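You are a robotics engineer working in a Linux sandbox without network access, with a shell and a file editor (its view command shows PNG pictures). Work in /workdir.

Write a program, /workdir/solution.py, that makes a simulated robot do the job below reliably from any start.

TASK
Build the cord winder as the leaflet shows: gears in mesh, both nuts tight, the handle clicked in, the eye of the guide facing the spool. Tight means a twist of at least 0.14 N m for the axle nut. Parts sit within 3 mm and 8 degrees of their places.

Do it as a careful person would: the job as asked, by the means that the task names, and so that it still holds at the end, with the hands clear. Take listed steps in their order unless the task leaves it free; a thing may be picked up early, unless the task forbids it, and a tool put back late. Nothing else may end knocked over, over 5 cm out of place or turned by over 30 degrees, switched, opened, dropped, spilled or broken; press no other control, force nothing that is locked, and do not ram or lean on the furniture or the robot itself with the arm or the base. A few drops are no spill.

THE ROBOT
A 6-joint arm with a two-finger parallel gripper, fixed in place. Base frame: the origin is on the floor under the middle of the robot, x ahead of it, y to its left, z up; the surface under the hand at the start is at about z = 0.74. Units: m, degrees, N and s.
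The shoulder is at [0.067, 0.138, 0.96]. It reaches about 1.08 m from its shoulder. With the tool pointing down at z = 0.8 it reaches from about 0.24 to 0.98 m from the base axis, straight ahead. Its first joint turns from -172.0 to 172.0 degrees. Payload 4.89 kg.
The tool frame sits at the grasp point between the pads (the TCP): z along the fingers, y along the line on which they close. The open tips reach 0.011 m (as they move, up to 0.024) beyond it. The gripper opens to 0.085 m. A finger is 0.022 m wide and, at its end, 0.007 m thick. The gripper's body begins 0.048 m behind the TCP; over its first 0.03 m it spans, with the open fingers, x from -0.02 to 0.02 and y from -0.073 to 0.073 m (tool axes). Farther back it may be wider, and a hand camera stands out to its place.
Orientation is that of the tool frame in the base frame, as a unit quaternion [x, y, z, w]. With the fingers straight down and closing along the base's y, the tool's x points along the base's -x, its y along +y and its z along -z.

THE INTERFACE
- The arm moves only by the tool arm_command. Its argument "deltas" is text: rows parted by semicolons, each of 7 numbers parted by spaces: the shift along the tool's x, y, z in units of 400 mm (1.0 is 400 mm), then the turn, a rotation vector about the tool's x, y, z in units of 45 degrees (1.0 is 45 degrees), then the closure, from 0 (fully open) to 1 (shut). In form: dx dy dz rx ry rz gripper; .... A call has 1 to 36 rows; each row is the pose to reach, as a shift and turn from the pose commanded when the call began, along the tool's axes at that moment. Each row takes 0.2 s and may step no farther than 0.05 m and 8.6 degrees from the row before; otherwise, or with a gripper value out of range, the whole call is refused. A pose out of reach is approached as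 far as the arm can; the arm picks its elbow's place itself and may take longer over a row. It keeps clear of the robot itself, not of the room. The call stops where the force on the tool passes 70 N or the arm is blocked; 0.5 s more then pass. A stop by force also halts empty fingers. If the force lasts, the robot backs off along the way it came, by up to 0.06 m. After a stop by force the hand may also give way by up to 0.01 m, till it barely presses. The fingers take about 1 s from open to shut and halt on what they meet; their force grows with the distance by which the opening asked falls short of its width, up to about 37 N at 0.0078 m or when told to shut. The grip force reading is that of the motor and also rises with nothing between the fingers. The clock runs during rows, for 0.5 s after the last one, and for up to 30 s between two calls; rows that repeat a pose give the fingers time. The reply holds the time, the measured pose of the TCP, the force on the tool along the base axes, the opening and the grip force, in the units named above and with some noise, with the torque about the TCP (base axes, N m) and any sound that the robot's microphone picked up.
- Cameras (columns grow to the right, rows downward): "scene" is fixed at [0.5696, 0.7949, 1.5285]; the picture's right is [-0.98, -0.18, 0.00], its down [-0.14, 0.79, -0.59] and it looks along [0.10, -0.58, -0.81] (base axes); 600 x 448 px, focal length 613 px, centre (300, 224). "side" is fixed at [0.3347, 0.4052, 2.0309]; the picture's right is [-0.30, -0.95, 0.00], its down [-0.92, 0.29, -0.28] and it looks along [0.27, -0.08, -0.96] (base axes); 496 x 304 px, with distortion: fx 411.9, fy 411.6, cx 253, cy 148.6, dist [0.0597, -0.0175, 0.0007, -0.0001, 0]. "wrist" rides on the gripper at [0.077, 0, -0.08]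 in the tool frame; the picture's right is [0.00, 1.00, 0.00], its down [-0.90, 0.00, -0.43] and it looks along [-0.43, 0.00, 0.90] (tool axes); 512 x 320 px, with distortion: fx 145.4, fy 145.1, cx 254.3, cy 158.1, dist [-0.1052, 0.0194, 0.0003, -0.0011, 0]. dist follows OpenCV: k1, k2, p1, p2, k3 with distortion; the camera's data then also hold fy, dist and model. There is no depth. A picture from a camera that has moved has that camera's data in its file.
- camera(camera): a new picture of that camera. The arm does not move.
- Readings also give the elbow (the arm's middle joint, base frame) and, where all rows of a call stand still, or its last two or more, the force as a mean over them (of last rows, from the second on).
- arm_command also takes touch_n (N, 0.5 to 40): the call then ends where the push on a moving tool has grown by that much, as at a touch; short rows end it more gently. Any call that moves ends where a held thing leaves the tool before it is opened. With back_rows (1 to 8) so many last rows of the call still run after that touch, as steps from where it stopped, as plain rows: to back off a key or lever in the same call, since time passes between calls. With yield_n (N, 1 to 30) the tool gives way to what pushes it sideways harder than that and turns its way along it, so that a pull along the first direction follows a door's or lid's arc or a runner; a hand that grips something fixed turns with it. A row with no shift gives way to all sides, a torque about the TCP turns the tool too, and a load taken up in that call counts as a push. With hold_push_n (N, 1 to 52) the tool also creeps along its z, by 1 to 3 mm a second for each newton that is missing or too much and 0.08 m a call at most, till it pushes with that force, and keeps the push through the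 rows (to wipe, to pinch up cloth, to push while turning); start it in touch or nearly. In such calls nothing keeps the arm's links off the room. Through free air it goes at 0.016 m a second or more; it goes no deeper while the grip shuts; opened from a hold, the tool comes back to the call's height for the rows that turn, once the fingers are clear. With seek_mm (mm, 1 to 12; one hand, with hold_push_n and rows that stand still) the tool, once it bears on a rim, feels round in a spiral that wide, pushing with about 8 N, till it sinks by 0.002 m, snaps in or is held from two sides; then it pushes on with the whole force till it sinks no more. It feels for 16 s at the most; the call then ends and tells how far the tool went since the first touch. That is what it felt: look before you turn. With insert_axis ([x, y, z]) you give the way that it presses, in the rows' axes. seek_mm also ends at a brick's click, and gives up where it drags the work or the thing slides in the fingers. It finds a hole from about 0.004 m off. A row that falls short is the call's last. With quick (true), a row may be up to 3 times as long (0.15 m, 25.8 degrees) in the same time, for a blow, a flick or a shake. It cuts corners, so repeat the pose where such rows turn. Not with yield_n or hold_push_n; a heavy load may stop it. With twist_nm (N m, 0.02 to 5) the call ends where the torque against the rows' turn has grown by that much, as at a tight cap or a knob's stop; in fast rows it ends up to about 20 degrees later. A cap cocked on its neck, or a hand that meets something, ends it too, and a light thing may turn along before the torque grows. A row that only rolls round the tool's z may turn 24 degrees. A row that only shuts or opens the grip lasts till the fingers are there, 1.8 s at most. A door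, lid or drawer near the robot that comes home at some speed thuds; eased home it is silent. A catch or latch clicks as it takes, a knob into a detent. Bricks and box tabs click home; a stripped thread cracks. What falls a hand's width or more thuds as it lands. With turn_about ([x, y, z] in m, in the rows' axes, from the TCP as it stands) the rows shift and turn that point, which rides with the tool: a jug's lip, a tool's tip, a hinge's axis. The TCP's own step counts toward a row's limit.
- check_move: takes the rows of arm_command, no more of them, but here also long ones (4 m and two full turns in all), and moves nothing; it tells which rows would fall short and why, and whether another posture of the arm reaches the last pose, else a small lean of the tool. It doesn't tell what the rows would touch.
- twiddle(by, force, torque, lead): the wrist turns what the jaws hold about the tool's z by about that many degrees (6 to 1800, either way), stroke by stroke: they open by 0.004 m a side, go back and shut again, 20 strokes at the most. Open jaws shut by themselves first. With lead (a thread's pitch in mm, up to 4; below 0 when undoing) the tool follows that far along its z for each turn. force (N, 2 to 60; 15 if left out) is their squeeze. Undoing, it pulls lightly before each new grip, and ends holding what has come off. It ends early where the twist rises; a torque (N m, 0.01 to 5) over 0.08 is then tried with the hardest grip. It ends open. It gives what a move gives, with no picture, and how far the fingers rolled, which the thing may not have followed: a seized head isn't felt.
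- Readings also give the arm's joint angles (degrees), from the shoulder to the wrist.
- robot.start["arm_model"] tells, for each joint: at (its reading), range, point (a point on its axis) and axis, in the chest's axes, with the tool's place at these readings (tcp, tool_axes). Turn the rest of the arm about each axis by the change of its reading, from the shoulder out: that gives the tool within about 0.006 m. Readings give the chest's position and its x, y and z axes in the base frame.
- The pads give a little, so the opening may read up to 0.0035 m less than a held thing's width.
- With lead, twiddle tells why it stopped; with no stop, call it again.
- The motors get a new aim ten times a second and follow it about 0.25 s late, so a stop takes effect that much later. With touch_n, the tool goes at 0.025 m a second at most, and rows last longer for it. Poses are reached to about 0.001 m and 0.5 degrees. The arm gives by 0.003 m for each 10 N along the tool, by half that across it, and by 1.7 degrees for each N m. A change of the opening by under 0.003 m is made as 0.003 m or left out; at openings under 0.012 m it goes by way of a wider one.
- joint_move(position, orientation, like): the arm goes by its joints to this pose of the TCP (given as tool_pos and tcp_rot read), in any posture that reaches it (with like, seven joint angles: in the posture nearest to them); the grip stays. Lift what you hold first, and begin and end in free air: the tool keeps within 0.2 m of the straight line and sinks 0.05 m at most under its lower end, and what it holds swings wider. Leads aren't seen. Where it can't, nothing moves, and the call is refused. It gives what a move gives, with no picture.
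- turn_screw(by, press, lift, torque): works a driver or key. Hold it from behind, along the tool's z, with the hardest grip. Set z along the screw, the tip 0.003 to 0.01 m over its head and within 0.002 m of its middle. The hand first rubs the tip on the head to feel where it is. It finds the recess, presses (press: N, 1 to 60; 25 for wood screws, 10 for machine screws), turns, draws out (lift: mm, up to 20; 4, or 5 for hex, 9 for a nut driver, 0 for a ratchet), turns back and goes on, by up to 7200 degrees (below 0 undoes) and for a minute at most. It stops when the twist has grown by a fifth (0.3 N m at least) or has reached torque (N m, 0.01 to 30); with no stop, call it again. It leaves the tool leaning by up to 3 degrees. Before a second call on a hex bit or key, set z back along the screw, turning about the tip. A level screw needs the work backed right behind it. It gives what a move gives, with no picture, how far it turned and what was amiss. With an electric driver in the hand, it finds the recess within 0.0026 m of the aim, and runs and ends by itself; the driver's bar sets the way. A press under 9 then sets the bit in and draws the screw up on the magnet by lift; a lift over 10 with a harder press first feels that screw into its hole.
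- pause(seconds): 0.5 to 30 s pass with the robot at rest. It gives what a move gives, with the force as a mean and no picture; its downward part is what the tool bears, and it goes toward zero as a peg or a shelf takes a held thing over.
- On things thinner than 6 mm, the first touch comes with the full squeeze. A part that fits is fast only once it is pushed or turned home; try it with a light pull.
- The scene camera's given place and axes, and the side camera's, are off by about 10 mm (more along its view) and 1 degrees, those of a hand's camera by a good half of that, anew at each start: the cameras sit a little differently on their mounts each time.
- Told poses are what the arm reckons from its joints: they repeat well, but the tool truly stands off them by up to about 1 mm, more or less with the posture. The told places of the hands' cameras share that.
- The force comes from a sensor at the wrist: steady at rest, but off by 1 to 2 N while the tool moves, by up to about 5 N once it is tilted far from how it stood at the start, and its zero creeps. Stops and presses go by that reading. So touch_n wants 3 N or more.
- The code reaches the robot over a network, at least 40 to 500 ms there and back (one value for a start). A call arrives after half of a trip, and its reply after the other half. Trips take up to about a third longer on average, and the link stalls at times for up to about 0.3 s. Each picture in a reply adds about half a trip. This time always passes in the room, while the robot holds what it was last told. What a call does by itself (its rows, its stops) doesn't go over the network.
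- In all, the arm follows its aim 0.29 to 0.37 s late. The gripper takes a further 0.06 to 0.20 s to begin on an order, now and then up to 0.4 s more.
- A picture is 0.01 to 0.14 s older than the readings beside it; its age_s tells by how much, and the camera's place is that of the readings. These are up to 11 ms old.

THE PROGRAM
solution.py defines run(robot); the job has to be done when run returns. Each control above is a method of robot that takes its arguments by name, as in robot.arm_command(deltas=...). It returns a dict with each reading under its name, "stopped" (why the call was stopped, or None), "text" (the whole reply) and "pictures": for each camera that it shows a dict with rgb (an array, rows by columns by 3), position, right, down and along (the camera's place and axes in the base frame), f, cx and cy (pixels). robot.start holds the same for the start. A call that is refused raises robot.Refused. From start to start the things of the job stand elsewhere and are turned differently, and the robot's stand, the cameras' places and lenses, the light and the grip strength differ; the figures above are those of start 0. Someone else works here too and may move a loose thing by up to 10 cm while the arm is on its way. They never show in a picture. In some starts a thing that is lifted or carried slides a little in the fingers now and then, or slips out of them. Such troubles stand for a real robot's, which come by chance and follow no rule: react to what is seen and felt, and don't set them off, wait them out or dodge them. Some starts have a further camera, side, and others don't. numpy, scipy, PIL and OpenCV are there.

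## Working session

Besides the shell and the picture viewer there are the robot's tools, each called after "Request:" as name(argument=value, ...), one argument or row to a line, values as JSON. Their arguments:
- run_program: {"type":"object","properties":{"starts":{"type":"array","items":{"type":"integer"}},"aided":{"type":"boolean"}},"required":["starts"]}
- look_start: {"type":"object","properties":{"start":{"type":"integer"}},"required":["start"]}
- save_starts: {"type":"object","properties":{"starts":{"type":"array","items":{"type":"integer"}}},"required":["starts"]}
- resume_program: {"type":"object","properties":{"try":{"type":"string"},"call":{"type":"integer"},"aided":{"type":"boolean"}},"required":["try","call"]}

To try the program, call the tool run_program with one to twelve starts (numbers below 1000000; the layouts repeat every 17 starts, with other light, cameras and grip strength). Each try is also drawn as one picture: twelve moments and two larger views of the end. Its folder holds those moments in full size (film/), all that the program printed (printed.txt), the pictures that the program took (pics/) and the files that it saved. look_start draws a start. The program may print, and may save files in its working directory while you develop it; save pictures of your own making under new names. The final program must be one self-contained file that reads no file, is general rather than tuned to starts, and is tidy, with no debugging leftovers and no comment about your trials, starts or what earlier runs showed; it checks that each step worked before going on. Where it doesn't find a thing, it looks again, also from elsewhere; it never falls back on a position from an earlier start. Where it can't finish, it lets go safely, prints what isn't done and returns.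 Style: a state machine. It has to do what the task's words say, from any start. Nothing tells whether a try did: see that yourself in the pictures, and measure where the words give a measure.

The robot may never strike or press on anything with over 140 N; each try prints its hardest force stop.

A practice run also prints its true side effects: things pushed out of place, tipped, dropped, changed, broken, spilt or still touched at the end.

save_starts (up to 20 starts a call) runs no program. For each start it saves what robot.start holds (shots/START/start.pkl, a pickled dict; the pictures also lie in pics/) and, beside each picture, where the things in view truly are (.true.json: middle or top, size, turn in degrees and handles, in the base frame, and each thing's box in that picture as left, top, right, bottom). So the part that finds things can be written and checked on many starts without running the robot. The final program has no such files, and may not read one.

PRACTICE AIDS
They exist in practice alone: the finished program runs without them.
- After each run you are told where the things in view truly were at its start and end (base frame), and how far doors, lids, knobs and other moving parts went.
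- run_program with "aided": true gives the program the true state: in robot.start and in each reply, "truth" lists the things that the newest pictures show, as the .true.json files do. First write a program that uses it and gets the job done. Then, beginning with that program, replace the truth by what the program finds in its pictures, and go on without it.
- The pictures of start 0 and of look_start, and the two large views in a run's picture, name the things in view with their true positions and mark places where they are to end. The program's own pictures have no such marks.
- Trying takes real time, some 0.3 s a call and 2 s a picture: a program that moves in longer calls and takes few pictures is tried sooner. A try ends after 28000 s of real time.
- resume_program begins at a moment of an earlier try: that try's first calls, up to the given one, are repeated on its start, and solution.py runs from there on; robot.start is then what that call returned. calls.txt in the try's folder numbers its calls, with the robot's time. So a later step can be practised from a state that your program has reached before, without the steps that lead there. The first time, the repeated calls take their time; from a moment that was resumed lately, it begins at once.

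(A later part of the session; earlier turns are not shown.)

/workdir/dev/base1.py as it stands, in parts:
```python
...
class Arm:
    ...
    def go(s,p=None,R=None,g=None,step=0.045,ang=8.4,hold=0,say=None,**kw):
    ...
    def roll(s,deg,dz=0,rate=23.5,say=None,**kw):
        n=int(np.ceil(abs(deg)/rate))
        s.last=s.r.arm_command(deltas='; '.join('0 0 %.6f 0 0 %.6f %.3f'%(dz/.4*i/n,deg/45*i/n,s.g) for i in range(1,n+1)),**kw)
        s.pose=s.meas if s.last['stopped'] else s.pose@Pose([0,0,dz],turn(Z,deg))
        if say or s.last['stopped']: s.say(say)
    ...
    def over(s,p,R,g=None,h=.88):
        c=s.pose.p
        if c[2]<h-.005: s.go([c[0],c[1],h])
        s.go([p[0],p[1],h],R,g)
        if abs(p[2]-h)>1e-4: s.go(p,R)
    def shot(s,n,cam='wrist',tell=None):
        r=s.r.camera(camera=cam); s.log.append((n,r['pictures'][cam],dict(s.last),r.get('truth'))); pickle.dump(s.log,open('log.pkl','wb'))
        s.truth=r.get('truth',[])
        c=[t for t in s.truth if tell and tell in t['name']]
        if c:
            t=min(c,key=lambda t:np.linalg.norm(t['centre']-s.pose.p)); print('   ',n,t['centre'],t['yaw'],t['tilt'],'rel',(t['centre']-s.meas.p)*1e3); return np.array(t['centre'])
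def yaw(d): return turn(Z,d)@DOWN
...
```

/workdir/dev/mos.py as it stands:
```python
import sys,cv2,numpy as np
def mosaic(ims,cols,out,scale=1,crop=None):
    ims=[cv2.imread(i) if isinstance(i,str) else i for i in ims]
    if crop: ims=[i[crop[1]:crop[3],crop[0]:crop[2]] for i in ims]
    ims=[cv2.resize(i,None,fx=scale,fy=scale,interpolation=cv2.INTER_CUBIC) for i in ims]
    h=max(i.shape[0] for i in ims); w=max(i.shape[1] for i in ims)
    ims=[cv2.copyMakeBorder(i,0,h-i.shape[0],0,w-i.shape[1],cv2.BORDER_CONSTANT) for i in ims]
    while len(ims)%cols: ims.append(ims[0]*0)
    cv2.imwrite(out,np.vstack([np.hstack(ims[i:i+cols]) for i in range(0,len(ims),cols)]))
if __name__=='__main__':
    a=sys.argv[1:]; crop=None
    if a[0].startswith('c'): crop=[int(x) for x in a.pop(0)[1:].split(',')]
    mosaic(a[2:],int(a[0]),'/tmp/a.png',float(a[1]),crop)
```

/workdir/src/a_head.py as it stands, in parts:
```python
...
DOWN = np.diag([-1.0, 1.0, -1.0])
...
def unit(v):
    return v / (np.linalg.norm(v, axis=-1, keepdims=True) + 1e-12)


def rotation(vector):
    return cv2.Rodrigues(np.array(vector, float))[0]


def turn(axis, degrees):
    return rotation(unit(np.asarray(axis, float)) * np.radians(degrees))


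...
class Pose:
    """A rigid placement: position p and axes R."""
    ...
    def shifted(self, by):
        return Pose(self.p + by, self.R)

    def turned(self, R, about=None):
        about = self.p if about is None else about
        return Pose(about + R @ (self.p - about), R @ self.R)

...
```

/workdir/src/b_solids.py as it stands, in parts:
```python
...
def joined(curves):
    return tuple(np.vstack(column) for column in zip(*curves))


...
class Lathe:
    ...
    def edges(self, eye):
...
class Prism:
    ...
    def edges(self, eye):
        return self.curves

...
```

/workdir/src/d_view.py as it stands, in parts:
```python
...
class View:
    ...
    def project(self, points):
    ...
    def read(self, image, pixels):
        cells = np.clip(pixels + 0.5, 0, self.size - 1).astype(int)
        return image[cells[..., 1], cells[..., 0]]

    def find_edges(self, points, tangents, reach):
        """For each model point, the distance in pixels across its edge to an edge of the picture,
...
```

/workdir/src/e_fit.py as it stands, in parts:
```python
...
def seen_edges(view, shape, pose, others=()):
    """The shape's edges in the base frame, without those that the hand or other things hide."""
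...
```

```bash
cd /workdir; cat src/d_view.py src/e_fit.py; cat dev/lib.py dev/t_cal.py
```

```text
# ---------------------------------------------------------------- pictures

class View:
    """A picture with its camera's model; mount corrects the camera's told place."""

    def __init__(self, picture, mount=Pose()):
        self.rgb = np.asarray(picture["rgb"], np.uint8)
        self.smooth = cv2.GaussianBlur(self.rgb.astype(np.float32), (0, 0), 0.7)
        axes = np.column_stack([picture["right"], picture["down"], picture["along"]])
        self.told = Pose(picture["position"], Rotation.from_matrix(axes).as_matrix())
        self.pose = self.told @ mount
        self.focal = np.array([picture["f"], picture.get("fy", picture["f"])])
        self.centre = np.array([picture["cx"], picture["cy"]]) - 0.5
        self.dist = np.array(picture.get("dist", np.zeros(5)), float)
        self.size = np.array(self.rgb.shape[1::-1])
        self.blocked = np.zeros(self.rgb.shape[:2], np.uint8)

    def project(self, points):
        q = self.pose.local(points)
        depth = np.maximum(q[..., 2], 0.3 * np.hypot(q[..., 0], q[..., 1]) + 1e-6)
        x, y = q[..., 0] / depth, q[..., 1] / depth
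        r = x * x + y * y
        k1, k2, p1, p2, k3 = self.dist
        gain = 1 + r * (k1 + r * (k2 + r * k3))
        return np.stack([x * gain + 2 * p1 * x * y + p2 * (r + 2 * x * x),
                         y * gain + 2 * p2 * x * y + p1 * (r + 2 * y * y)], -1) * self.focal + self.centre

    def rays(self, pixels):
        flat = ((np.asarray(pixels, float) - self.centre) / self.focal).reshape(-1, 1, 2)
        flat = cv2.undistortPointsIter(flat, np.eye(3), self.dist, None, None, (3, 30, 1e-8))[:, 0]
        rays = unit(np.column_stack([flat, np.ones(len(flat))]) @ self.pose.R.T)
        return rays.reshape(np.shape(pixels)[:-1] + (3,))

    def on_level(self, pixels, height):
        """Where the pixels' rays meet the level plane at this height."""
        rays = self.rays(pixels)
        return self.pose.p + rays * (height - self.pose.p[2]) / np.minimum(rays[..., 2:], -0.05)

    def shows(self, pixels):
        inside = np.all((pixels > 2) & (pixels < self.size - 3), axis=-1)
        return inside & (self.read(self.blocked, pixels) == 0)

    def read(self, image, pixels):
        cells = np.clip(pixels + 0.5, 0, self.size - 1).astype(int)
        return image[cells[..., 1], cells[..., 0]]

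    def find_edges(self, points, tangents, reach):
        """For each model point, the distance in pixels across its edge to an edge of the picture,
        that edge's contrast (0 where there is none), and the change of the point's pixel with its place."""
        pixels = self.project(points)
        slopes = np.stack([self.project(points + 1e-5 * axis) - pixels for axis in (X, Y, Z)], -1) / 1e-5
        ahead = unit(np.einsum("nij,nj->ni", slopes, tangents))
        across = ahead[:, ::-1] * [1, -1]
        steps = np.arange(-reach - 1, reach + 1.01, 0.5)
        spots = (pixels[:, None] + steps[:, None] * across[:, None]).astype(np.float32)
        profile = cv2.remap(self.smooth, spots, None, cv2.INTER_CUBIC, borderMode=cv2.BORDER_REPLICATE)
        change = np.linalg.norm(profile[:, 2:] - profile[:, :-2], axis=2)
        before, here, after = change[:, :-2], change[:, 1:-1], change[:, 2:]
        steps = steps[2:-2]
        merit = np.sqrt(here) * ((here >= before) & (here > after)) * np.exp(-(steps / reach) ** 2)
        best = np.arange(len(points)), merit.argmax(1)
        before, here, after = before[best], here[best], after[best]
        offsets = steps[best[1]] + 0.25 * (before - after) / np.minimum(before - 2 * here + after, -1e-6)
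        found = merit[best] > 0
        return np.where(found, offsets, reach), here * found, np.einsum("ni,nij->nj", across, slopes)


# ---------------------------------------------------------------- fitting shapes to pictures

def seen_edges(view, shape, pose, others=()):
    """The shape's edges in the base frame, without those that the hand or other things hide."""
    points, tangents = shape.edges(pose.local(view.pose.p))
    points, tangents = pose(points), tangents @ pose.R.T
    seen = view.shows(view.project(points))
    for other, place in others:
        seen[seen] = ~other.hides(place.local(points[seen]), place.local(view.pose.p))
    return points[seen], tangents[seen]


def edge_weights(offsets, contrast, reach):
    return np.clip(contrast / 14, 0, 1) ** 2 / (1 + (offsets / (reach / 4)) ** 2) ** 2


def calibrate(views, base, mount, reaches):
    """Fits the base's pose and the camera's mount together to the fixture's edges."""
    stiffness = np.r_[np.zeros(4), np.full(3, 1 / 0.006 ** 2), np.full(3, 1 / 0.01 ** 2)]
    for reach in reaches:
        off_mount = np.r_[np.zeros(4), mount.p, Rotation.from_matrix(mount.R).as_rotvec()]
        normal, pull, misses = np.diag(stiffness), -stiffness * off_mount, []
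        for view in views:
            view.pose = view.told @ mount
            points, tangents = seen_edges(view, FIXTURE, base)
            offsets, contrast, slopes = view.find_edges(points, tangents, reach)
            jacobian = np.column_stack([slopes, np.cross(points - base.p, slopes)[:, 2], -slopes @ view.pose.R,
                                        -np.cross(points - view.pose.p, slopes) @ view.pose.R])
            weighted = jacobian.T * edge_weights(offsets, contrast, reach)
            normal, pull = normal + weighted @ jacobian, pull + weighted @ offsets
            misses.append(np.abs(offsets))
        step = np.linalg.solve(normal + np.eye(10), pull)
        base = base.turned(rotation(step[3] * Z)).shifted(step[:3])
        mount = mount @ Pose(step[4:7], rotation(step[7:]))
    for view in views:
        view.pose = view.told @ mount
    return base, mount, np.median(np.concatenate(misses))


def tints(view, cast=(0, 0)):
    """Per pixel, the logarithms of red and of blue over green, less the camera's colour cast."""
    level = np.log(view.smooth + 6)
    return level[..., 0] - level[..., 1] - cast[0], level[..., 2] - level[..., 1] - cast[1]


def find_base(view, table):
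    """A rough pose of the base, as a green oblong on a wooden board, and how well that matches."""
    cell = 0.006
    grid = np.mgrid[-110:111, -110:111].transpose(1, 2, 0) * cell + view.pose.p[:2] + [0.15, 0]
    pixels = view.project(np.dstack([grid, np.full(grid.shape[:2], table - TABLE_LEVEL / 2)]))
    warmth = np.clip(view.read(tints(view)[0], pixels), -0.45, 0.25)
    warmth = np.where(view.shows(pixels), warmth, -0.15).astype(np.float32)
    patch = np.mgrid[-60:61, -60:61].transpose(1, 2, 0) * cell
    best = (-1.0, None)
    for angle in range(0, 360, 3):
        q = patch @ turn(Z, angle)[:2, :2]
        outside = (np.abs(q - BOARD_MIDDLE[:2]) - BOARD_SIZE / 2).max(-1)
        green = np.all(np.abs(q) < [0.115, 0.045], axis=-1)
        wood, rim = (outside < 0) & ~green, (outside > 0) & (outside < 0.03)
        pattern = wood / wood.sum() - green / green.sum() / 2 - rim / rim.sum() / 2
        match = cv2.matchTemplate(warmth, pattern.astype(np.float32), cv2.TM_CCORR)
        i, j = np.unravel_index(match.argmax(), match.shape)
        if match[i, j] > best[0]:
            best = (match[i, j], Pose([*grid[i + 60, j + 60], table - TABLE_LEVEL], turn(Z, angle)))
    return best


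import glob,sys,pickle,os
sys.path.insert(0,'/workdir/dev')
from mos import mosaic
for _f in sorted(glob.glob('/workdir/src/*.py')):
    exec(compile(open(_f).read(),_f,'exec'))
np.set_printoptions(precision=2,suppress=True,linewidth=200)
def draw(v,P,sc=3,col=(255,0,255),im=None):
    im=cv2.resize(v.rgb[:,:,::-1],None,fx=sc,fy=sc,interpolation=cv2.INTER_CUBIC) if im is None else im
    for u in (v.project(P)+.5)*sc-.5:
        if abs(u).max()<1e4: cv2.circle(im,tuple(np.round(u*16).astype(int)),8,col,-1,cv2.LINE_AA,4)
    return im
def tile(v,shape,pose,N=300,pad=8):
    P=pose(shape.edges(pose.local(v.pose.p))[0]); u=v.project(P); c=(u.min(0)+u.max(0))/2; h=np.ptp(u,axis=0).max()/2+pad; s=N/2/h
    A=np.array([[s,0,N/2-s*c[0]],[0,s,N/2-s*c[1]]]); im=cv2.warpAffine(v.rgb[:,:,::-1],A,(N,N),flags=cv2.INTER_CUBIC)
    for q in u*s+A[:,2]: cv2.circle(im,tuple(np.round(q*16).astype(int)),6,(255,0,255),-1,cv2.LINE_AA,4)
    return im
from lib import *
import time
cv2.setNumThreads(1)
out={}
for s in (17,18,19,20,21,22,23,24,26,27,29,31):
    L=pickle.load(open(f'../runs/007_start{s}/log.pkl','rb'))
    V=[View(l[1]) for l in L[:7]]
    bl=np.zeros((320,512),np.uint8); bl[215:]=1; bl[170:,:215]=1; bl[170:,295:]=1
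    for v in V: v.blocked=bl
    t=time.time(); sc,b0=find_base(V[0],.74); t1=time.time()
    b1,m,e1=calibrate(V[:1],b0,Pose(),(6,4,3,2))
    b,m,e=calibrate(V,b1,Pose(),(12,9,6,4,3,2,2,1.5,1.5)); t2=time.time()
    g=np.array([t for t in L[0][3] if 'guide' in t['name']][0]['centre'])+[-.0803,.27,0]; g[2]=.765
    P=b(np.array([[x,y,0] for x in np.arange(-.1,.07,.01) for y in (-.03,.03)])); Q=b(np.array([[x,y,-.016] for x in np.arange(-.25,.25,.01) for y in (.07,.1,.12)])); Tt=b(np.array([[x,y,-.025] for x in np.arange(-.25,.25,.01) for y in (-.08,-.1)]))
    col=[[np.median(v.read(c,v.project(p))) for p in (P,Q,Tt) for c in tints(v)] for v in (V[0],V[5])]
    print(s,'%.2f'%sc,(b0.p-g)*1e3,(b1.p-g)*1e3,(b.p-g)*1e3,'%.2f e %.2f'%(heading(b.R[:,0]),e),m.p*1e3,'%.1f %.1f'%(t1-t,t2-t1)); print('     ',np.array(col[0]),np.array(col[1]))
    out[s]=(b.p,b.R,m.p,m.R)
pickle.dump(out,open('cal007.pkl','wb'))
print([t for t in L[0][3] if 'leaf' in t['name']])
```

```bash
cd /workdir; cat solution.py; cat dev/base1.py | head -150
```

```text
"""Builds the cord winder of the leaflet.

A state machine takes each part through the same states: locate it, pick it up, set it upright if
it lies on its side, mount it, and verify the result. Everything is measured with the wrist camera,
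whose mount is calibrated on the winder base, by fitting models of the parts to edges in its pictures.
Lengths are in metres and angles in degrees; shapes are drawn in millimetres.
"""
import cv2
import numpy as np
from scipy.spatial import cKDTree
from scipy.spatial.transform import Rotation

MM = 0.001
X, Y, Z = np.eye(3)
DOWN = np.diag([-1.0, 1.0, -1.0])


# ---------------------------------------------------------------- geometry

def unit(v):
    return v / (np.linalg.norm(v, axis=-1, keepdims=True) + 1e-12)


def rotation(vector):
    return cv2.Rodrigues(np.array(vector, float))[0]


def turn(axis, degrees):
    return rotation(unit(np.asarray(axis, float)) * np.radians(degrees))


def angle_between(a, b):
    return np.degrees(np.arccos(np.clip(unit(a) @ unit(b), -1, 1)))


def swing(a, b):
    """The shortest rotation that takes direction a to direction b."""
    axis = np.cross(a, b)
    if np.linalg.norm(axis) < 1e-9:
        axis = np.cross(a, X if abs(a[0]) < 0.9 else Y)
    return turn(axis, angle_between(a, b))


def heading(v):
    return np.degrees(np.arctan2(v[1], v[0]))


def wrap(degrees, period=360.0):
    return (degrees + period / 2) % period - period / 2


class Pose:
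    """A rigid placement: position p and axes R."""

    def __init__(self, p=(0, 0, 0), R=np.eye(3)):
        self.p, self.R = np.array(p, float), np.array(R, float)

    def __matmul__(self, other):
        return Pose(self.p + self.R @ other.p, self.R @ other.R)

    def __call__(self, points):
        return np.asarray(points) @ self.R.T + self.p

    def local(self, points):
        return (np.asarray(points) - self.p) @ self.R

    def inverse(self):
        return Pose(-self.p @ self.R, self.R.T)

    def shifted(self, by):
        return Pose(self.p + by, self.R)

    def turned(self, R, about=None):
        about = self.p if about is None else about
        return Pose(about + R @ (self.p - about), R @ self.R)

    def toward(self, other, share):
        vector = Rotation.from_matrix(other.R @ self.R.T).as_rotvec()
        return Pose(self.p + share * (other.p - self.p), rotation(share * vector) @ self.R)

    def gap(self, other):
        """Distance and angle to another pose."""
        cosine = (np.trace(self.R.T @ other.R) - 1) / 2
        return np.linalg.norm(other.p - self.p), np.degrees(np.arccos(np.clip(cosine, -1, 1)))

    @property
    def axis(self):
        return self.R[:, 2]

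    @property
    def tilt(self):
        return angle_between(self.axis, Z)


import pickle,time
np.set_printoptions(precision=1,suppress=True,linewidth=200)
class Arm:
    def __init__(s, robot):
        s.r=robot; s.last=robot.start; s.g=0.; s.log=[]
        if 'tool_pos' not in s.last: s.last=robot.pause(seconds=.5)
        s.pose=s.meas
    @property
    def meas(s): return Pose(s.last['tool_pos'],Rotation.from_quat(s.last['tcp_rot']).as_matrix())
    def send(s, poses, **kw):
        out=[]; inv=s.pose.inverse()
        for p,g in poses:
            d=inv@p; v=Rotation.from_matrix(d.R).as_rotvec(degrees=True)/45
            out.append(' '.join('%.6f'%x for x in (*(d.p/.4),*v,g)))
        s.last=s.r.arm_command(deltas='; '.join(out),**kw)
        if 'hold_push_n' in kw or (s.last['stopped'] and 'touch_n' not in kw): s.pose=s.meas
        elif s.last['stopped']:
            u=unit(poses[-1][0].p-s.pose.p); s.pose=s.pose.shifted(u*(u@(s.meas.p-s.pose.p)))
        else: s.pose=poses[-1][0].toward(s.meas,.2)
    def go(s,p=None,R=None,g=None,step=0.045,ang=8.4,hold=0,say=None,**kw):
        a=s.pose; b=Pose(a.p if p is None else p,a.R if R is None else R); s.g=g=s.g if g is None else g
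        d,t=a.gap(b); n=max(1,int(np.ceil(max(d/step,t/ang))))
        poses=[(a.toward(b,i/n),g) for i in range(1,n+1)]; poses+=[poses[-1]]*hold
        while poses:
            ch,poses=poses[:36],poses[36:]
            s.send(ch,**kw)
            if s.last['stopped']: break
        if say or s.last['stopped'] or 'sound' in s.last['text']: s.say(say)
        return s.last
    def roll(s,deg,dz=0,rate=23.5,say=None,**kw):
        n=int(np.ceil(abs(deg)/rate))
        s.last=s.r.arm_command(deltas='; '.join('0 0 %.6f 0 0 %.6f %.3f'%(dz/.4*i/n,deg/45*i/n,s.g) for i in range(1,n+1)),**kw)
        s.pose=s.meas if s.last['stopped'] else s.pose@Pose([0,0,dz],turn(Z,deg))
        if say or s.last['stopped']: s.say(say)
    def say(s,n):
        r=s.last; skip=('time','tool_pos','tcp_rot','force:','torque:','gripper_w','finger_f','joint','elbow','chest','stopped','mean f')
        print(n,'t',r['time'],s.meas.p*1e3,'F',r['force'],'Tz',r['torque'][2],'w',r['gripper_width'],r['finger_force'],'|','TOUCH' if 'changed by as' in str(r['stopped']) else r['stopped'],'|',[l for l in r['text'].split('\n') if not l.startswith(skip)])
    def over(s,p,R,g=None,h=.88):
        c=s.pose.p
        if c[2]<h-.005: s.go([c[0],c[1],h])
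        s.go([p[0],p[1],h],R,g)
        if abs(p[2]-h)>1e-4: s.go(p,R)
    def shot(s,n,cam='wrist',tell=None):
        r=s.r.camera(camera=cam); s.log.append((n,r['pictures'][cam],dict(s.last),r.get('truth'))); pickle.dump(s.log,open('log.pkl','wb'))
        s.truth=r.get('truth',[])
        c=[t for t in s.truth if tell and tell in t['name']]
        if c:
            t=min(c,key=lambda t:np.linalg.norm(t['centre']-s.pose.p)); print('   ',n,t['centre'],t['yaw'],t['tilt'],'rel',(t['centre']-s.meas.p)*1e3); return np.array(t['centre'])
def yaw(d): return turn(Z,d)@DOWN
def collect(a,robot):
    tr=robot.start['truth']; B=np.array([t for t in tr if 'guide' in t['name']][0]['centre'])+[-0.08,0.27,0]; B[2]=.763
    a.go([.6,.14,1.06],turn(Y,-25)@DOWN); a.shot('overview')
    for dy in (.22,-.22,0):
        a.go(B+[.13,dy,.15],turn(Y,-15)@DOWN); a.shot('survey')
    for y in (90,0,-90):
        a.go(B+turn(Z,y)@[.077,0,.11],yaw(y)); a.shot('cal')
    a.shot('scene','scene')
    for t in sorted(a.log[0][3],key=lambda t:-t['centre'][1]):
        if t['name'].split()[-1] not in ('gear','spool','guide','nut','handle'): continue
        c=np.array(t['centre']); z=t['foot_top_z'][1]+.035
        for o in tr:
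            if 'winder' not in o['name'] and np.linalg.norm((o['centre']-c)[:2])<.09: z=max(z,o['foot_top_z'][1]+.025)
        if min(np.linalg.norm((B+[0,d,0]-c)[:2]) for d in (-.028,.048))<.09: z=.862
        if c[0]-B[0]>.135: z=max(z,.85)
        a.over([c[0],c[1],z],yaw(-35),h=.87); a.shot('close '+t['name']); a.roll(-70); a.shot('close '+t['name'])
    return B
import sys
def run(robot):
    sys.stdout=open('out.txt','w',buffering=1)
    a=Arm(robot); B=collect(a,robot)
    rng=np.random.default_rng(int(robot.start['tool_pos'][0]*1e4)); off=turn(Z,rng.uniform(0,360))@X*rng.choice([0,.8,1.3,2,3])*MM; print('off',off*1e3)
    G=B+[.08,-.27,0]; a.over([G[0],G[1],.85],yaw(90),.6); c=a.shot('pre',tell='guide'); a.go([c[0],c[1],.797]); a.go(g=1,say='grip'); a.shot('held',tell='guide')
    a.go([c[0],c[1],.85]); a.shot('held',tell='guide')
    S=B+[0,-.092,0]+off; a.over([S[0],S[1],.835],yaw(0)); a.shot('held',tell='guide')
    a.go([S[0],S[1],.805],step=.003,touch_n=5,say='insert')
    if a.pose.p[2]>.825: a.go(hold=2,hold_push_n=10,seek_mm=4,say='seek')
    a.shot('in',tell='guide')
    a.go(hold=8,hold_push_n=25,say='push'); a.shot('in',tell='guide'); a.go(g=.7); a.go(a.pose.p+[0,0,.06]); a.shot('done',tell='guide'); a.shot('scene','scene')
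    N=[t for t in a.log[0][3] if 'nut' in t['name'] and t['tilt']==0 and all(np.linalg.norm(np.subtract(o['centre'],t['centre'])[:2])>.055 for o in a.log[0][3] if o is not t and 'winder' not in o['name'])]
    if not N: return
    c=N[0]['centre']; a.over([c[0],c[1],.83],yaw(0),.55); c=a.shot('pre',tell='nut'); a.go([c[0],c[1],.83]); a.go([c[0],c[1],.7745]); a.go(g=1,say='grip')
    a.go([c[0],c[1],.85]); a.shot('held',tell='nut')
    S=B+[0,.048,0]+off; a.over([S[0],S[1],.836],yaw(140)); a.shot('held',tell='nut')
    a.go([S[0],S[1],.82],step=.002,touch_n=5,say='insert')
    if a.pose.p[2]>.828: a.go(hold=2,hold_push_n=6,seek_mm=4,say='seek')
    a.shot('in',tell='nut'); z=a.pose.p[2]
    if a.last['gripper_width']<.02: return
    for i in range(7):
        a.roll(280,twist_nm=.12,say='stroke')
        if a.last['stopped']: break
        a.go(g=.58); a.roll(-280); a.go([*a.pose.p[:2],z-(i+1)*.00078],g=.7,hold=1)
    a.shot('run',tell='nut')
    for tq in (.2,rng.choice([.3,.4,.6,1.0])):
        a.last=robot.twiddle(by=720,lead=1.0,torque=float(tq)); a.say('twiddle %s'%tq); a.pose=a.meas; a.shot('tight',tell='nut')
import pickle,time
np.set_printoptions(precision=1,suppress=True,linewidth=200)
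class Arm:
    def __init__(s, robot):
        s.r=robot; s.last=robot.start; s.g=0.; s.log=[]
        if 'tool_pos' not in s.last: s.last=robot.pause(seconds=.5)
        s.pose=s.meas
    @property
    def meas(s): return Pose(s.last['tool_pos'],Rotation.from_quat(s.last['tcp_rot']).as_matrix())
    def send(s, poses, **kw):
        out=[]; inv=s.pose.inverse()
        for p,g in poses:
            d=inv@p; v=Rotation.from_matrix(d.R).as_rotvec(degrees=True)/45
            out.append(' '.join('%.6f'%x for x in (*(d.p/.4),*v,g)))
        s.last=s.r.arm_command(deltas='; '.join(out),**kw)
        if 'hold_push_n' in kw or (s.last['stopped'] and 'touch_n' not in kw): s.pose=s.meas
        elif s.last['stopped']:
            u=unit(poses[-1][0].p-s.pose.p); s.pose=s.pose.shifted(u*(u@(s.meas.p-s.pose.p)))
        else: s.pose=poses[-1][0].toward(s.meas,.2)
    def go(s,p=None,R=None,g=None,step=0.045,ang=8.4,hold=0,say=None,**kw):
        a=s.pose; b=Pose(a.p if p is None else p,a.R if R is None else R); s.g=g=s.g if g is None else g
        d,t=a.gap(b); n=max(1,int(np.ceil(max(d/step,t/ang))))
        poses=[(a.toward(b,i/n),g) for i in range(1,n+1)]; poses+=[poses[-1]]*hold
        while poses:
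            ch,poses=poses[:36],poses[36:]
            s.send(ch,**kw)
            if s.last['stopped']: break
        if say or s.last['stopped'] or 'sound' in s.last['text']: s.say(say)
        return s.last
    def roll(s,deg,dz=0,rate=23.5,say=None,**kw):
        n=int(np.ceil(abs(deg)/rate))
        s.last=s.r.arm_command(deltas='; '.join('0 0 %.6f 0 0 %.6f %.3f'%(dz/.4*i/n,deg/45*i/n,s.g) for i in range(1,n+1)),**kw)
        s.pose=s.meas if s.last['stopped'] else s.pose@Pose([0,0,dz],turn(Z,deg))
        if say or s.last['stopped']: s.say(say)
    def say(s,n):
        r=s.last; skip=('time','tool_pos','tcp_rot','force:','torque:','gripper_w','finger_f','joint','elbow','chest','stopped','mean f')
        print(n,'t',r['time'],s.meas.p*1e3,'F',r['force'],'Tz',r['torque'][2],'w',r['gripper_width'],r['finger_force'],'|','TOUCH' if 'changed by as' in str(r['stopped']) else r['stopped'],'|',[l for l in r['text'].split('\n') if not l.startswith(skip)])
    def over(s,p,R,g=None,h=.88):
        c=s.pose.p
        if c[2]<h-.005: s.go([c[0],c[1],h])
        s.go([p[0],p[1],h],R,g)
        if abs(p[2]-h)>1e-4: s.go(p,R)
    def shot(s,n,cam='wrist',tell=None):
        r=s.r.camera(camera=cam); s.log.append((n,r['pictures'][cam],dict(s.last),r.get('truth'))); pickle.dump(s.log,open('log.pkl','wb'))
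        s.truth=r.get('truth',[])
        c=[t for t in s.truth if tell and tell in t['name']]
        if c:
            t=min(c,key=lambda t:np.linalg.norm(t['centre']-s.pose.p)); print('   ',n,t['centre'],t['yaw'],t['tilt'],'rel',(t['centre']-s.meas.p)*1e3); return np.array(t['centre'])
def yaw(d): return turn(Z,d)@DOWN
def collect(a,robot):
    tr=robot.start['truth']; B=np.array([t for t in tr if 'guide' in t['name']][0]['centre'])+[-0.08,0.27,0]; B[2]=.763
    a.go([.6,.14,1.06],turn(Y,-25)@DOWN); a.shot('overview')
    for dy in (.22,-.22,0):
        a.go(B+[.13,dy,.15],turn(Y,-15)@DOWN); a.shot('survey')
    for y in (90,0,-90):
        a.go(B+turn(Z,y)@[.077,0,.11],yaw(y)); a.shot('cal')
    a.shot('scene','scene')
    for t in sorted(a.log[0][3],key=lambda t:-t['centre'][1]):
        if t['name'].split()[-1] not in ('gear','spool','guide','nut','handle'): continue
        c=np.array(t['centre']); z=t['foot_top_z'][1]+.035
        for o in tr:
            if 'winder' not in o['name'] and np.linalg.norm((o['centre']-c)[:2])<.09: z=max(z,o['foot_top_z'][1]+.025)
        if min(np.linalg.norm((B+[0,d,0]-c)[:2]) for d in (-.028,.048))<.09: z=.862
        if c[0]-B[0]>.135: z=max(z,.85)
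        a.over([c[0],c[1],z],yaw(-35),h=.87); a.shot('close '+t['name']); a.roll(-70); a.shot('close '+t['name'])
    return B
```

View /workdir/start0/pics/000_scene.png

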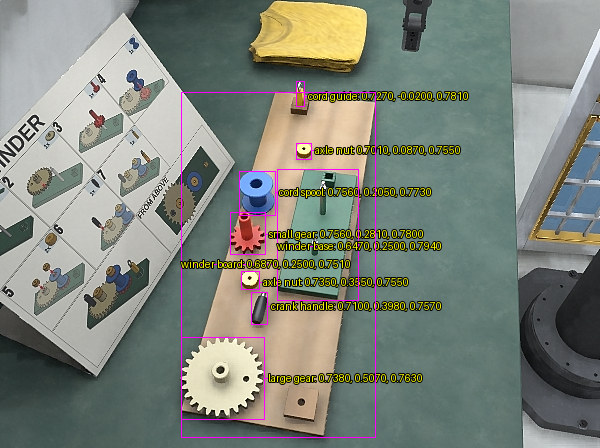

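```bash
cd /workdir/dev; cat mos.py; cat > v1.py <<'E'
from lib import *
ims=[]
for s in (17,18,20):
    L=pickle.load(open(f'../runs/007_start{s}/log.pkl','rb'))
    for i in (0,4,5,6): ims.append(np.asarray(L[i][1]['rgb'])[:,:,::-1])
im=np.vstack([np.hstack(ims[i*4:i*4+4]) for i in range(3)])
cv2.imwrite('/tmp/a.png',im)
E
python3 v1.py
```

```text
import sys,cv2,numpy as np
def mosaic(ims,cols,out,scale=1,crop=None):
    ims=[cv2.imread(i) if isinstance(i,str) else i for i in ims]
    if crop: ims=[i[crop[1]:crop[3],crop[0]:crop[2]] for i in ims]
    ims=[cv2.resize(i,None,fx=scale,fy=scale,interpolation=cv2.INTER_CUBIC) for i in ims]
    h=max(i.shape[0] for i in ims); w=max(i.shape[1] for i in ims)
    ims=[cv2.copyMakeBorder(i,0,h-i.shape[0],0,w-i.shape[1],cv2.BORDER_CONSTANT) for i in ims]
    while len(ims)%cols: ims.append(ims[0]*0)
    cv2.imwrite(out,np.vstack([np.hstack(ims[i:i+cols]) for i in range(0,len(ims),cols)]))
if __name__=='__main__':
    a=sys.argv[1:]; crop=None
    if a[0].startswith('c'): crop=[int(x) for x in a.pop(0)[1:].split(',')]
    mosaic(a[2:],int(a[0]),'/tmp/a.png',float(a[1]),crop)
```

View /tmp/a.png

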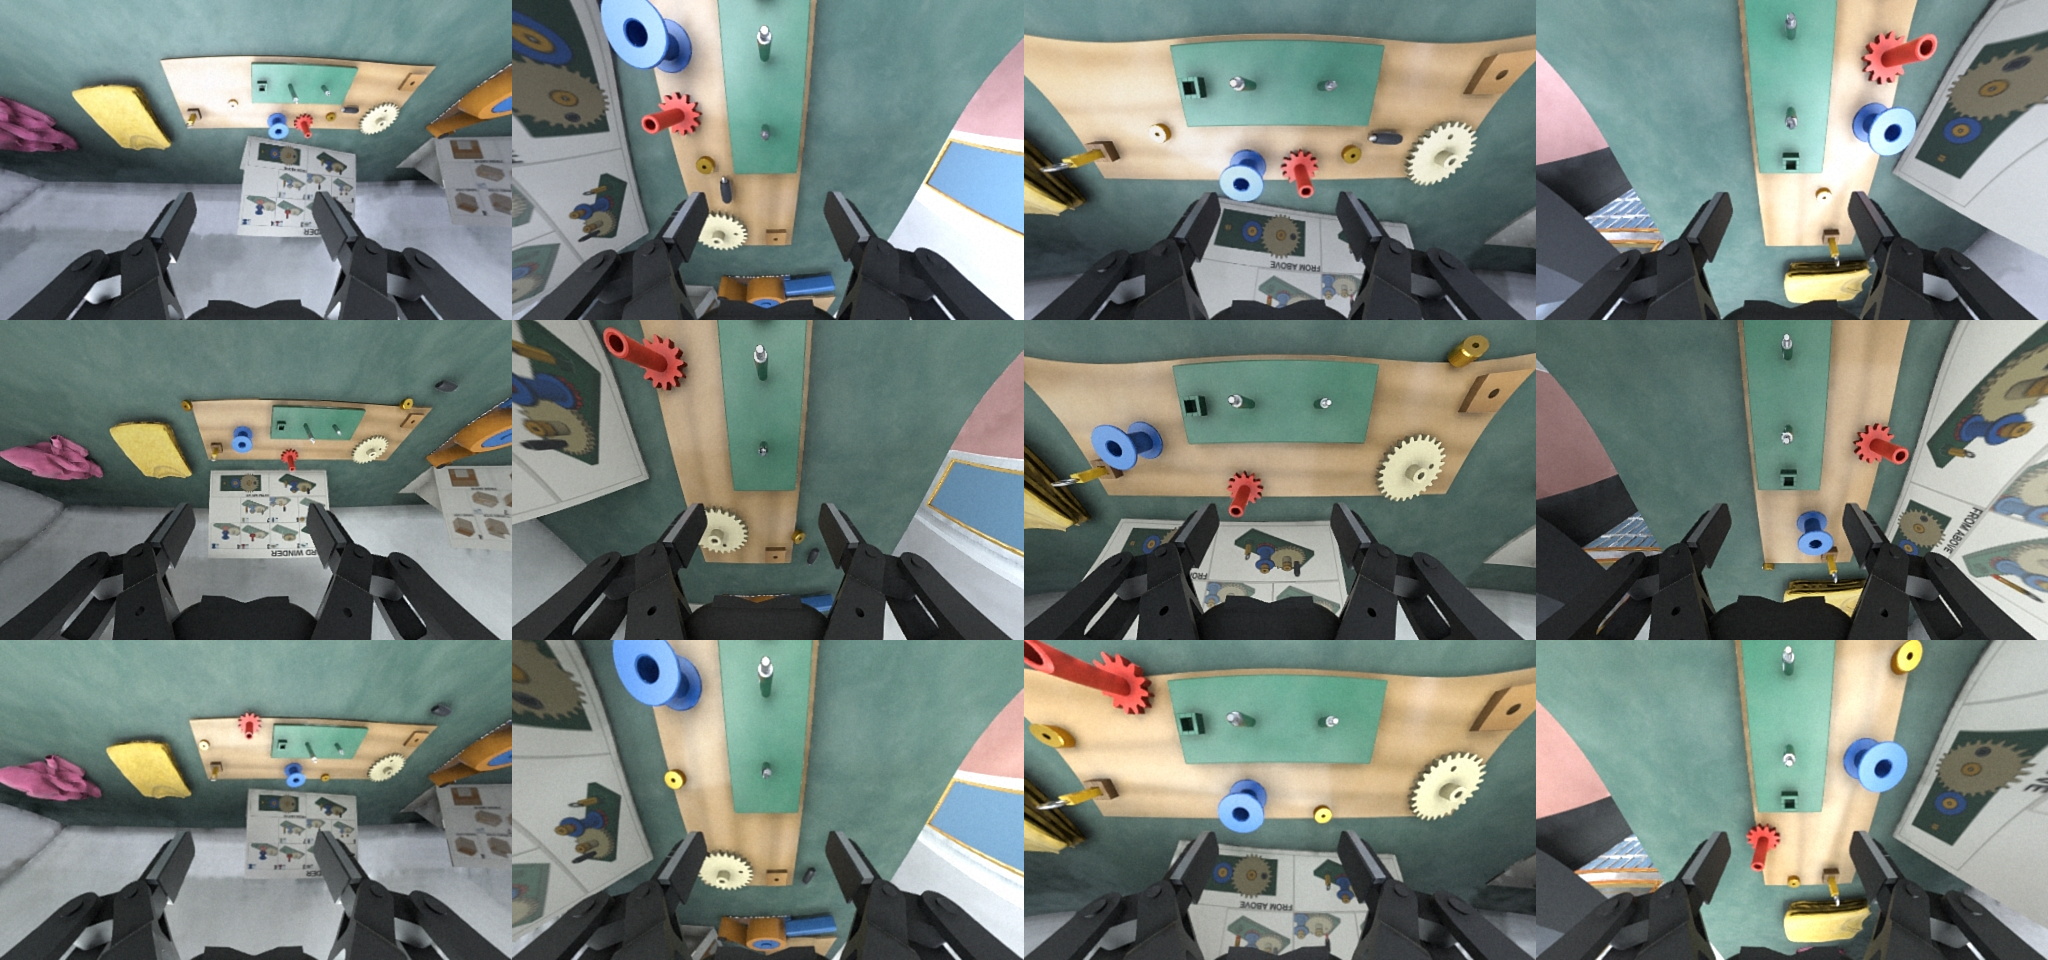

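```bash
cd /workdir/dev; cat > v2.py <<'E'
import json,glob,numpy as np
for s in range(17):
    T={}
    for f in glob.glob(f'../shots/{s}/pics/*.true.json'):
        d=json.load(open(f)); d=d if isinstance(d,list) else d.get('things',d)
        for t in d:
            c=t.get('centre') or t.get('middle'); T[(t['name'],tuple(c))]=t
    g=np.array([k[1] for k in T if 'guide' in k[0]][0]); B=g+[-.08,.27,0]; B[2]=.765
    print(s,'B',B[:2].round(3),' | '.join('%s %d,%d%s'%({'large gear':'L','small gear':'S','cord spool':'P','axle nut':'N','crank handle':'H'}[k[0]],*((np.array(k[1])-B)[:2]*1e3).round(),(' t%d'%t['tilt'] if t.get('tilt') else '')+(' y%d'%t['yaw'] if k[0] in('large gear','crank handle') else '')) for k,t in sorted(T.items()) if k[0] in ('large gear','small gear','cord spool','axle nut','crank handle')))
print(set(k[0] for k in T))
E
python3 v2.py
```

```text
0 B [0.647 0.25 ] N 54,-163 | N 88,105 | P 109,-45 | H 63,148 t90 y-142 | L 91,257 y1 | S 109,31
1 B [0.697 0.3  ] N -62,223 t32 | N -47,-320 t25 | P 40,-190 | H -101,292 t90 y-12 | L 86,207 y-75 | S 116,-48
2 B [0.697 0.2  ] N -30,175 | N 132,-263 | P 114,-106 | H -47,227 t90 y171 | L 85,266 y84 | S -50,-157
3 B [0.697 0.3  ] N 7,-287 | N 123,66 | P 97,-43 | H -86,283 t90 y165 | L 81,255 y10 | S -43,-170
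4 B [0.647 0.2  ] N 81,-315 t37 | N 115,-73 | P 109,-191 | H 178,106 t90 y-165 | L 70,205 y-60 | S -43,-201
5 B [0.747 0.15 ] N -22,-299 | N 120,31 | P 105,-54 | H -62,376 t90 y98 | L 70,205 y-60 | S 97,-147
6 B [0.647 0.3  ] N 123,-222 | N 125,-7 | P 100,-136 | H 72,24 t90 y-178 | L 86,307 y-149 | S 10,-187
7 B [0.747 0.3  ] N -54,-169 | N 132,-14 | P -37,-293 | H 69,-1 t90 y127 | L 54,199 y-165 | S 127,-92
8 B [0.697 0.3  ] N -30,175 | N 81,4 | P 63,-206 | H -14,234 t90 y-57 | L 73,248 y-82 | S 95,-92
9 B [0.697 0.25 ] N 45,158 | N 133,-207 | P 129,-59 | H -81,226 t90 y-169 | L 59,282 y-69 | S -58,-325 t16
10 B [0.747 0.25 ] N 82,-81 | N 146,64 t24 | P 4,-301 | H 121,18 t90 y155 | L 66,295 y11 | S -46,-180
11 B [0.647 0.25 ] N 8,-249 | N 130,63 | P 130,-48 | H 14,200 t90 y-179 | L 110,305 y-46 | S -15,-180
12 B [0.697 0.2  ] N -61,236 t34 | N 23,-242 | P 132,-265 | H 128,70 t90 y-146 | L 79,287 y-126 | S 113,-43
13 B [0.697 0.25 ] N 73,169 | N 92,-100 | P -14,-261 | H -8,198 t90 y153 | L 87,262 y102 | S -39,-167
14 B [0.747 0.2  ] N 12,-314 t43 | N 110,88 | P 45,-175 | H -20,275 y-90 | L 96,195 y99 | S -67,-194 t19
15 B [0.597 0.25 ] N 9,-314 t44 | N 82,-36 | P 93,-128 | H -23,217 t90 y-143 | L 94,221 y70 | S 133,52
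16 B [0.647 0.2  ] N 8,-195 | N 89,317 t32 | P 98,53 | H -55,352 t90 y-93 | L 87,211 y-2 | S 125,-140
{'cord spool', 'crank handle', 'axle nut', 'small gear', 'large gear', 'cord guide'}
```

```bash
cd /workdir; python3 - <<'E'
s=open('src/d_view.py').read()
i=s.index('    def find_edges')
s=s[:i]+'''    def find_edges(self, points, tangents, reach):
        """Looks across each model edge for up to three edges of the picture. Returns their offsets
        in pixels, their strengths from 0 to 1, and how the offset changes with the point's place."""
        pixels = self.project(points)
        slopes = np.stack([self.project(points + 1e-5 * axis) - pixels for axis in (X, Y, Z)], -1) / 1e-5
        across = unit(np.einsum("nij,nj->ni", slopes, tangents))[:, ::-1] * [1, -1]
        steps = np.arange(-reach - 1, reach + 1.01, 0.5)
        spots = (pixels[:, None] + steps[:, None] * across[:, None]).astype(np.float32)
        profile = cv2.remap(self.smooth, spots, None, cv2.INTER_CUBIC, borderMode=cv2.BORDER_REPLICATE)
        change = np.linalg.norm(profile[:, 2:] - profile[:, :-2], axis=2)
        before, here, after = change[:, :-2], change[:, 1:-1], change[:, 2:]
        offsets = steps[2:-2] + np.clip(0.25 * (before - after) / np.minimum(before - 2 * here + after, -1e-6), -1, 1)
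        contrast = here * ((here >= before) & (here > after))
        best = np.arange(len(points))[:, None], np.argsort(-contrast, axis=1)[:, :3]
        return offsets[best], 1 - 1 / (1 + (contrast[best] / 12) ** 2), np.einsum("ni,nij->nj", across, slopes)


'''
open('src/d_view.py','w').write(s)
s=open('src/e_fit.py').read()
i=s.index('def edge_weights'); j=s.index('def tints')
s=s[:i]+'''def settle(jacobian, offsets, strength, reach, stiffness, strain):
    """The step that lays model edges on picture edges, against springs that are strained so far.
    Also returns the share of the model's edges that then lie on one."""
    step = np.zeros(len(strain))
    for spread in np.geomspace(reach / 2, max(reach / 8, 0.45), 10):
        likeness = strength * np.exp(-0.5 * ((offsets - (jacobian @ step)[:, None]) / spread) ** 2)
        weights = strength * likeness / (likeness.sum(1, keepdims=True) + 0.15) / spread ** 2
        step = np.linalg.solve(jacobian.T * weights.sum(1) @ jacobian + np.diag(stiffness),
                               jacobian.T @ (weights * offsets).sum(1) - stiffness * strain)
    return step, likeness.max(1).mean()


def calibrate(views, base, mount, reaches):
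    """Fits the base's pose and the camera's mount together to the fixture's edges."""
    stiffness = np.repeat([0.1, 0.002, 0.004], [4, 3, 3]) ** -2
    for reach in reaches:
        matches = []
        for view in views:
            view.pose = view.told @ mount
            points, tangents = seen_edges(view, FIXTURE, base)
            offsets, strength, slopes = view.find_edges(points, tangents, reach)
            jacobian = np.column_stack([slopes, np.cross(points - base.p, slopes)[:, 2], -slopes @ view.pose.R,
                                        -np.cross(points - view.pose.p, slopes) @ view.pose.R])
            matches.append((jacobian, offsets, strength))
        strain = np.r_[np.zeros(4), mount.p, Rotation.from_matrix(mount.R).as_rotvec()]
        step, quality = settle(*joined(matches), reach, stiffness, strain)
        base = base.turned(rotation(step[3] * Z)).shifted(step[:3])
        mount = mount @ Pose(step[4:7], rotation(step[7:]))
    for view in views:
        view.pose = view.told @ mount
    return base, mount, quality


'''+s[j:]
open('src/e_fit.py','w').write(s)
E
cd dev; sed -i 's/(6,4,3,2))/(8,4,2))/; s/(12,9,6,4,3,2,2,1.5,1.5)/(16,8,4,2,2)/; /col=/d; s/; print(.     .,np.array(col.*$//' t_cal.py; python3 t_cal.py
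```

```text
17 0.32 [-6.5  2.7  0. ] [-9.55 -0.77  9.94] [ 0.93 -0.52  1.34] -90.06 e 0.59 [ 0.06 -0.89 13.05] 0.3 0.9
18 0.35 [-7.7  1.   0. ] [-9.3  -3.35  3.54] [ 1.02 -0.57  2.39] -90.08 e 0.58 [3.56 5.28 7.71] 0.4 0.9
19 0.34 [9.5 0.4 0. ] [ 6.16 -2.13  0.78] [0.67 0.02 0.17] -89.95 e 0.54 [ 2.8  -2.08 -3.17] 0.4 0.9
20 0.32 [-14.4   8.3   0. ] [-12.97  -0.28  11.38] [ 0.36  0.56 -0.89] -89.91 e 0.57 [ 0.98 -1.28 18.48] 0.4 0.9
21 0.27 [ 5.6 -0.6  0. ] [ 6.51 -1.93  2.74] [-0.    0.29 -0.22] -89.98 e 0.51 [ 2.57 -3.59 -1.79] 0.4 0.9
22 0.27 [1.9 1.4 0. ] [-4.04  2.16  4.37] [0.59 0.74 0.96] -89.93 e 0.47 [-1.78  1.82  6.23] 0.4 0.9
23 0.37 [ 0. 13.  0.] [-2.63  6.48  1.33] [ 0.39 -0.84  2.16] -90.01 e 0.56 [-6.36  0.68  0.7 ] 0.3 0.9
24 0.31 [7.5 8.7 0. ] [-3.63 -1.67 12.56] [-0.13  0.23  1.17] -89.92 e 0.58 [ 0.01 -5.04 10.72] 0.3 0.9
26 0.34 [-8.2  8.8  0. ] [-3.57  5.31 -0.47] [-0.38 -0.66 -0.45] -89.99 e 0.59 [-3.67  3.21  1.66] 0.4 0.9
27 0.29 [-3.5 -1.8  0. ] [ 6.35 -1.5  -4.72] [ 0.05 -0.42 -0.69] -89.99 e 0.53 [ 0.94  0.99 -6.68] 0.3 0.8
29 0.32 [-2.5  6.   0. ] [0.29 1.86 1.14] [ 0.26 -0.14  0.67] -90.04 e 0.48 [-1.26 -1.61  0.22] 0.3 0.9
31 0.29 [ 1.2 -6.5  0. ] [ 2.56 -5.79 -1.61] [-0.36 -0.26  0.24] -89.95 e 0.54 [ 3.98 -0.16 -3.08] 0.3 0.9
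[]
```

```bash
cd /workdir; python3 - <<'E'
import pickle,numpy as np
print(np.array([pickle.load(open(f'shots/{s}/start.pkl','rb'))['tool_pos'] for s in range(17)]).round(3).tolist())
s=open('src/a_head.py').read()+open('dev/base1.py').read().split('def collect')[0]+'''
import sys
def run(robot):
    sys.stdout=open('out.txt','w',buffering=1)
    a=Arm(robot)
    tr=robot.start['truth']; B=np.array([t for t in tr if 'guide' in t['name']][0]['centre'])+[-0.08,0.27,0]; B[2]=.765
    a.go(None,turn(Y,-25)@DOWN); a.shot('overview')
    for dy in (.25,0,-.25):
        a.go(B+[.10,dy,.16],DOWN); a.shot('survey')
    a.go(B+[.06,-.07,.125],turn(X,35)@DOWN); a.shot('cal')
    for y in (-90,0,90):
        a.go(B+turn(Z,y)@[.06,0,.115],yaw(y)); a.shot('cal')
    a.go(B+[.06,.07,.125],turn(X,-35)@DOWN); a.shot('cal')
    a.go(B+[.06,.07,.125],DOWN)
    for t in sorted(a.log[0][3],key=lambda t:-t['centre'][1]):
        if t['name'].split()[-1] not in ('gear','spool','guide','nut','handle'): continue
        c=np.array(t['centre']); z=t['foot_top_z'][1]+.035
        for o in tr:
            if 'winder' not in o['name'] and np.linalg.norm((o['centre']-c)[:2])<.09: z=max(z,o['foot_top_z'][1]+.025)
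        if min(np.linalg.norm((B+[0,d,0]-c)[:2]) for d in (-.028,.048))<.09: z=.862
        if c[0]-B[0]>.135: z=max(z,.83); c[0]-=.03
        a.over([c[0],c[1],z],yaw(-35),h=.87); a.shot('close '+t['name']); a.roll(-70); a.shot('close '+t['name'])
'''
open('solution.py','w').write(s)
E
```

```text
[[0.55, 0.109, 1.052], [0.289, 0.35, 1.099], [0.364, 0.263, 1.019], [0.565, -0.042, 1.035], [0.515, 0.237, 1.012], [0.556, 0.12, 1.026], [0.36, 0.534, 1.054], [0.526, 0.155, 1.012], [0.515, -0.159, 1.001], [0.213, 0.505, 1.08], [0.545, -0.058, 1.028], [0.226, 0.529, 1.06], [0.251, 0.425, 1.01], [0.513, -0.197, 1.067], [0.534, -0.222, 1.038], [0.475, 0.242, 1.03], [0.299, 0.463, 1.037]]
```

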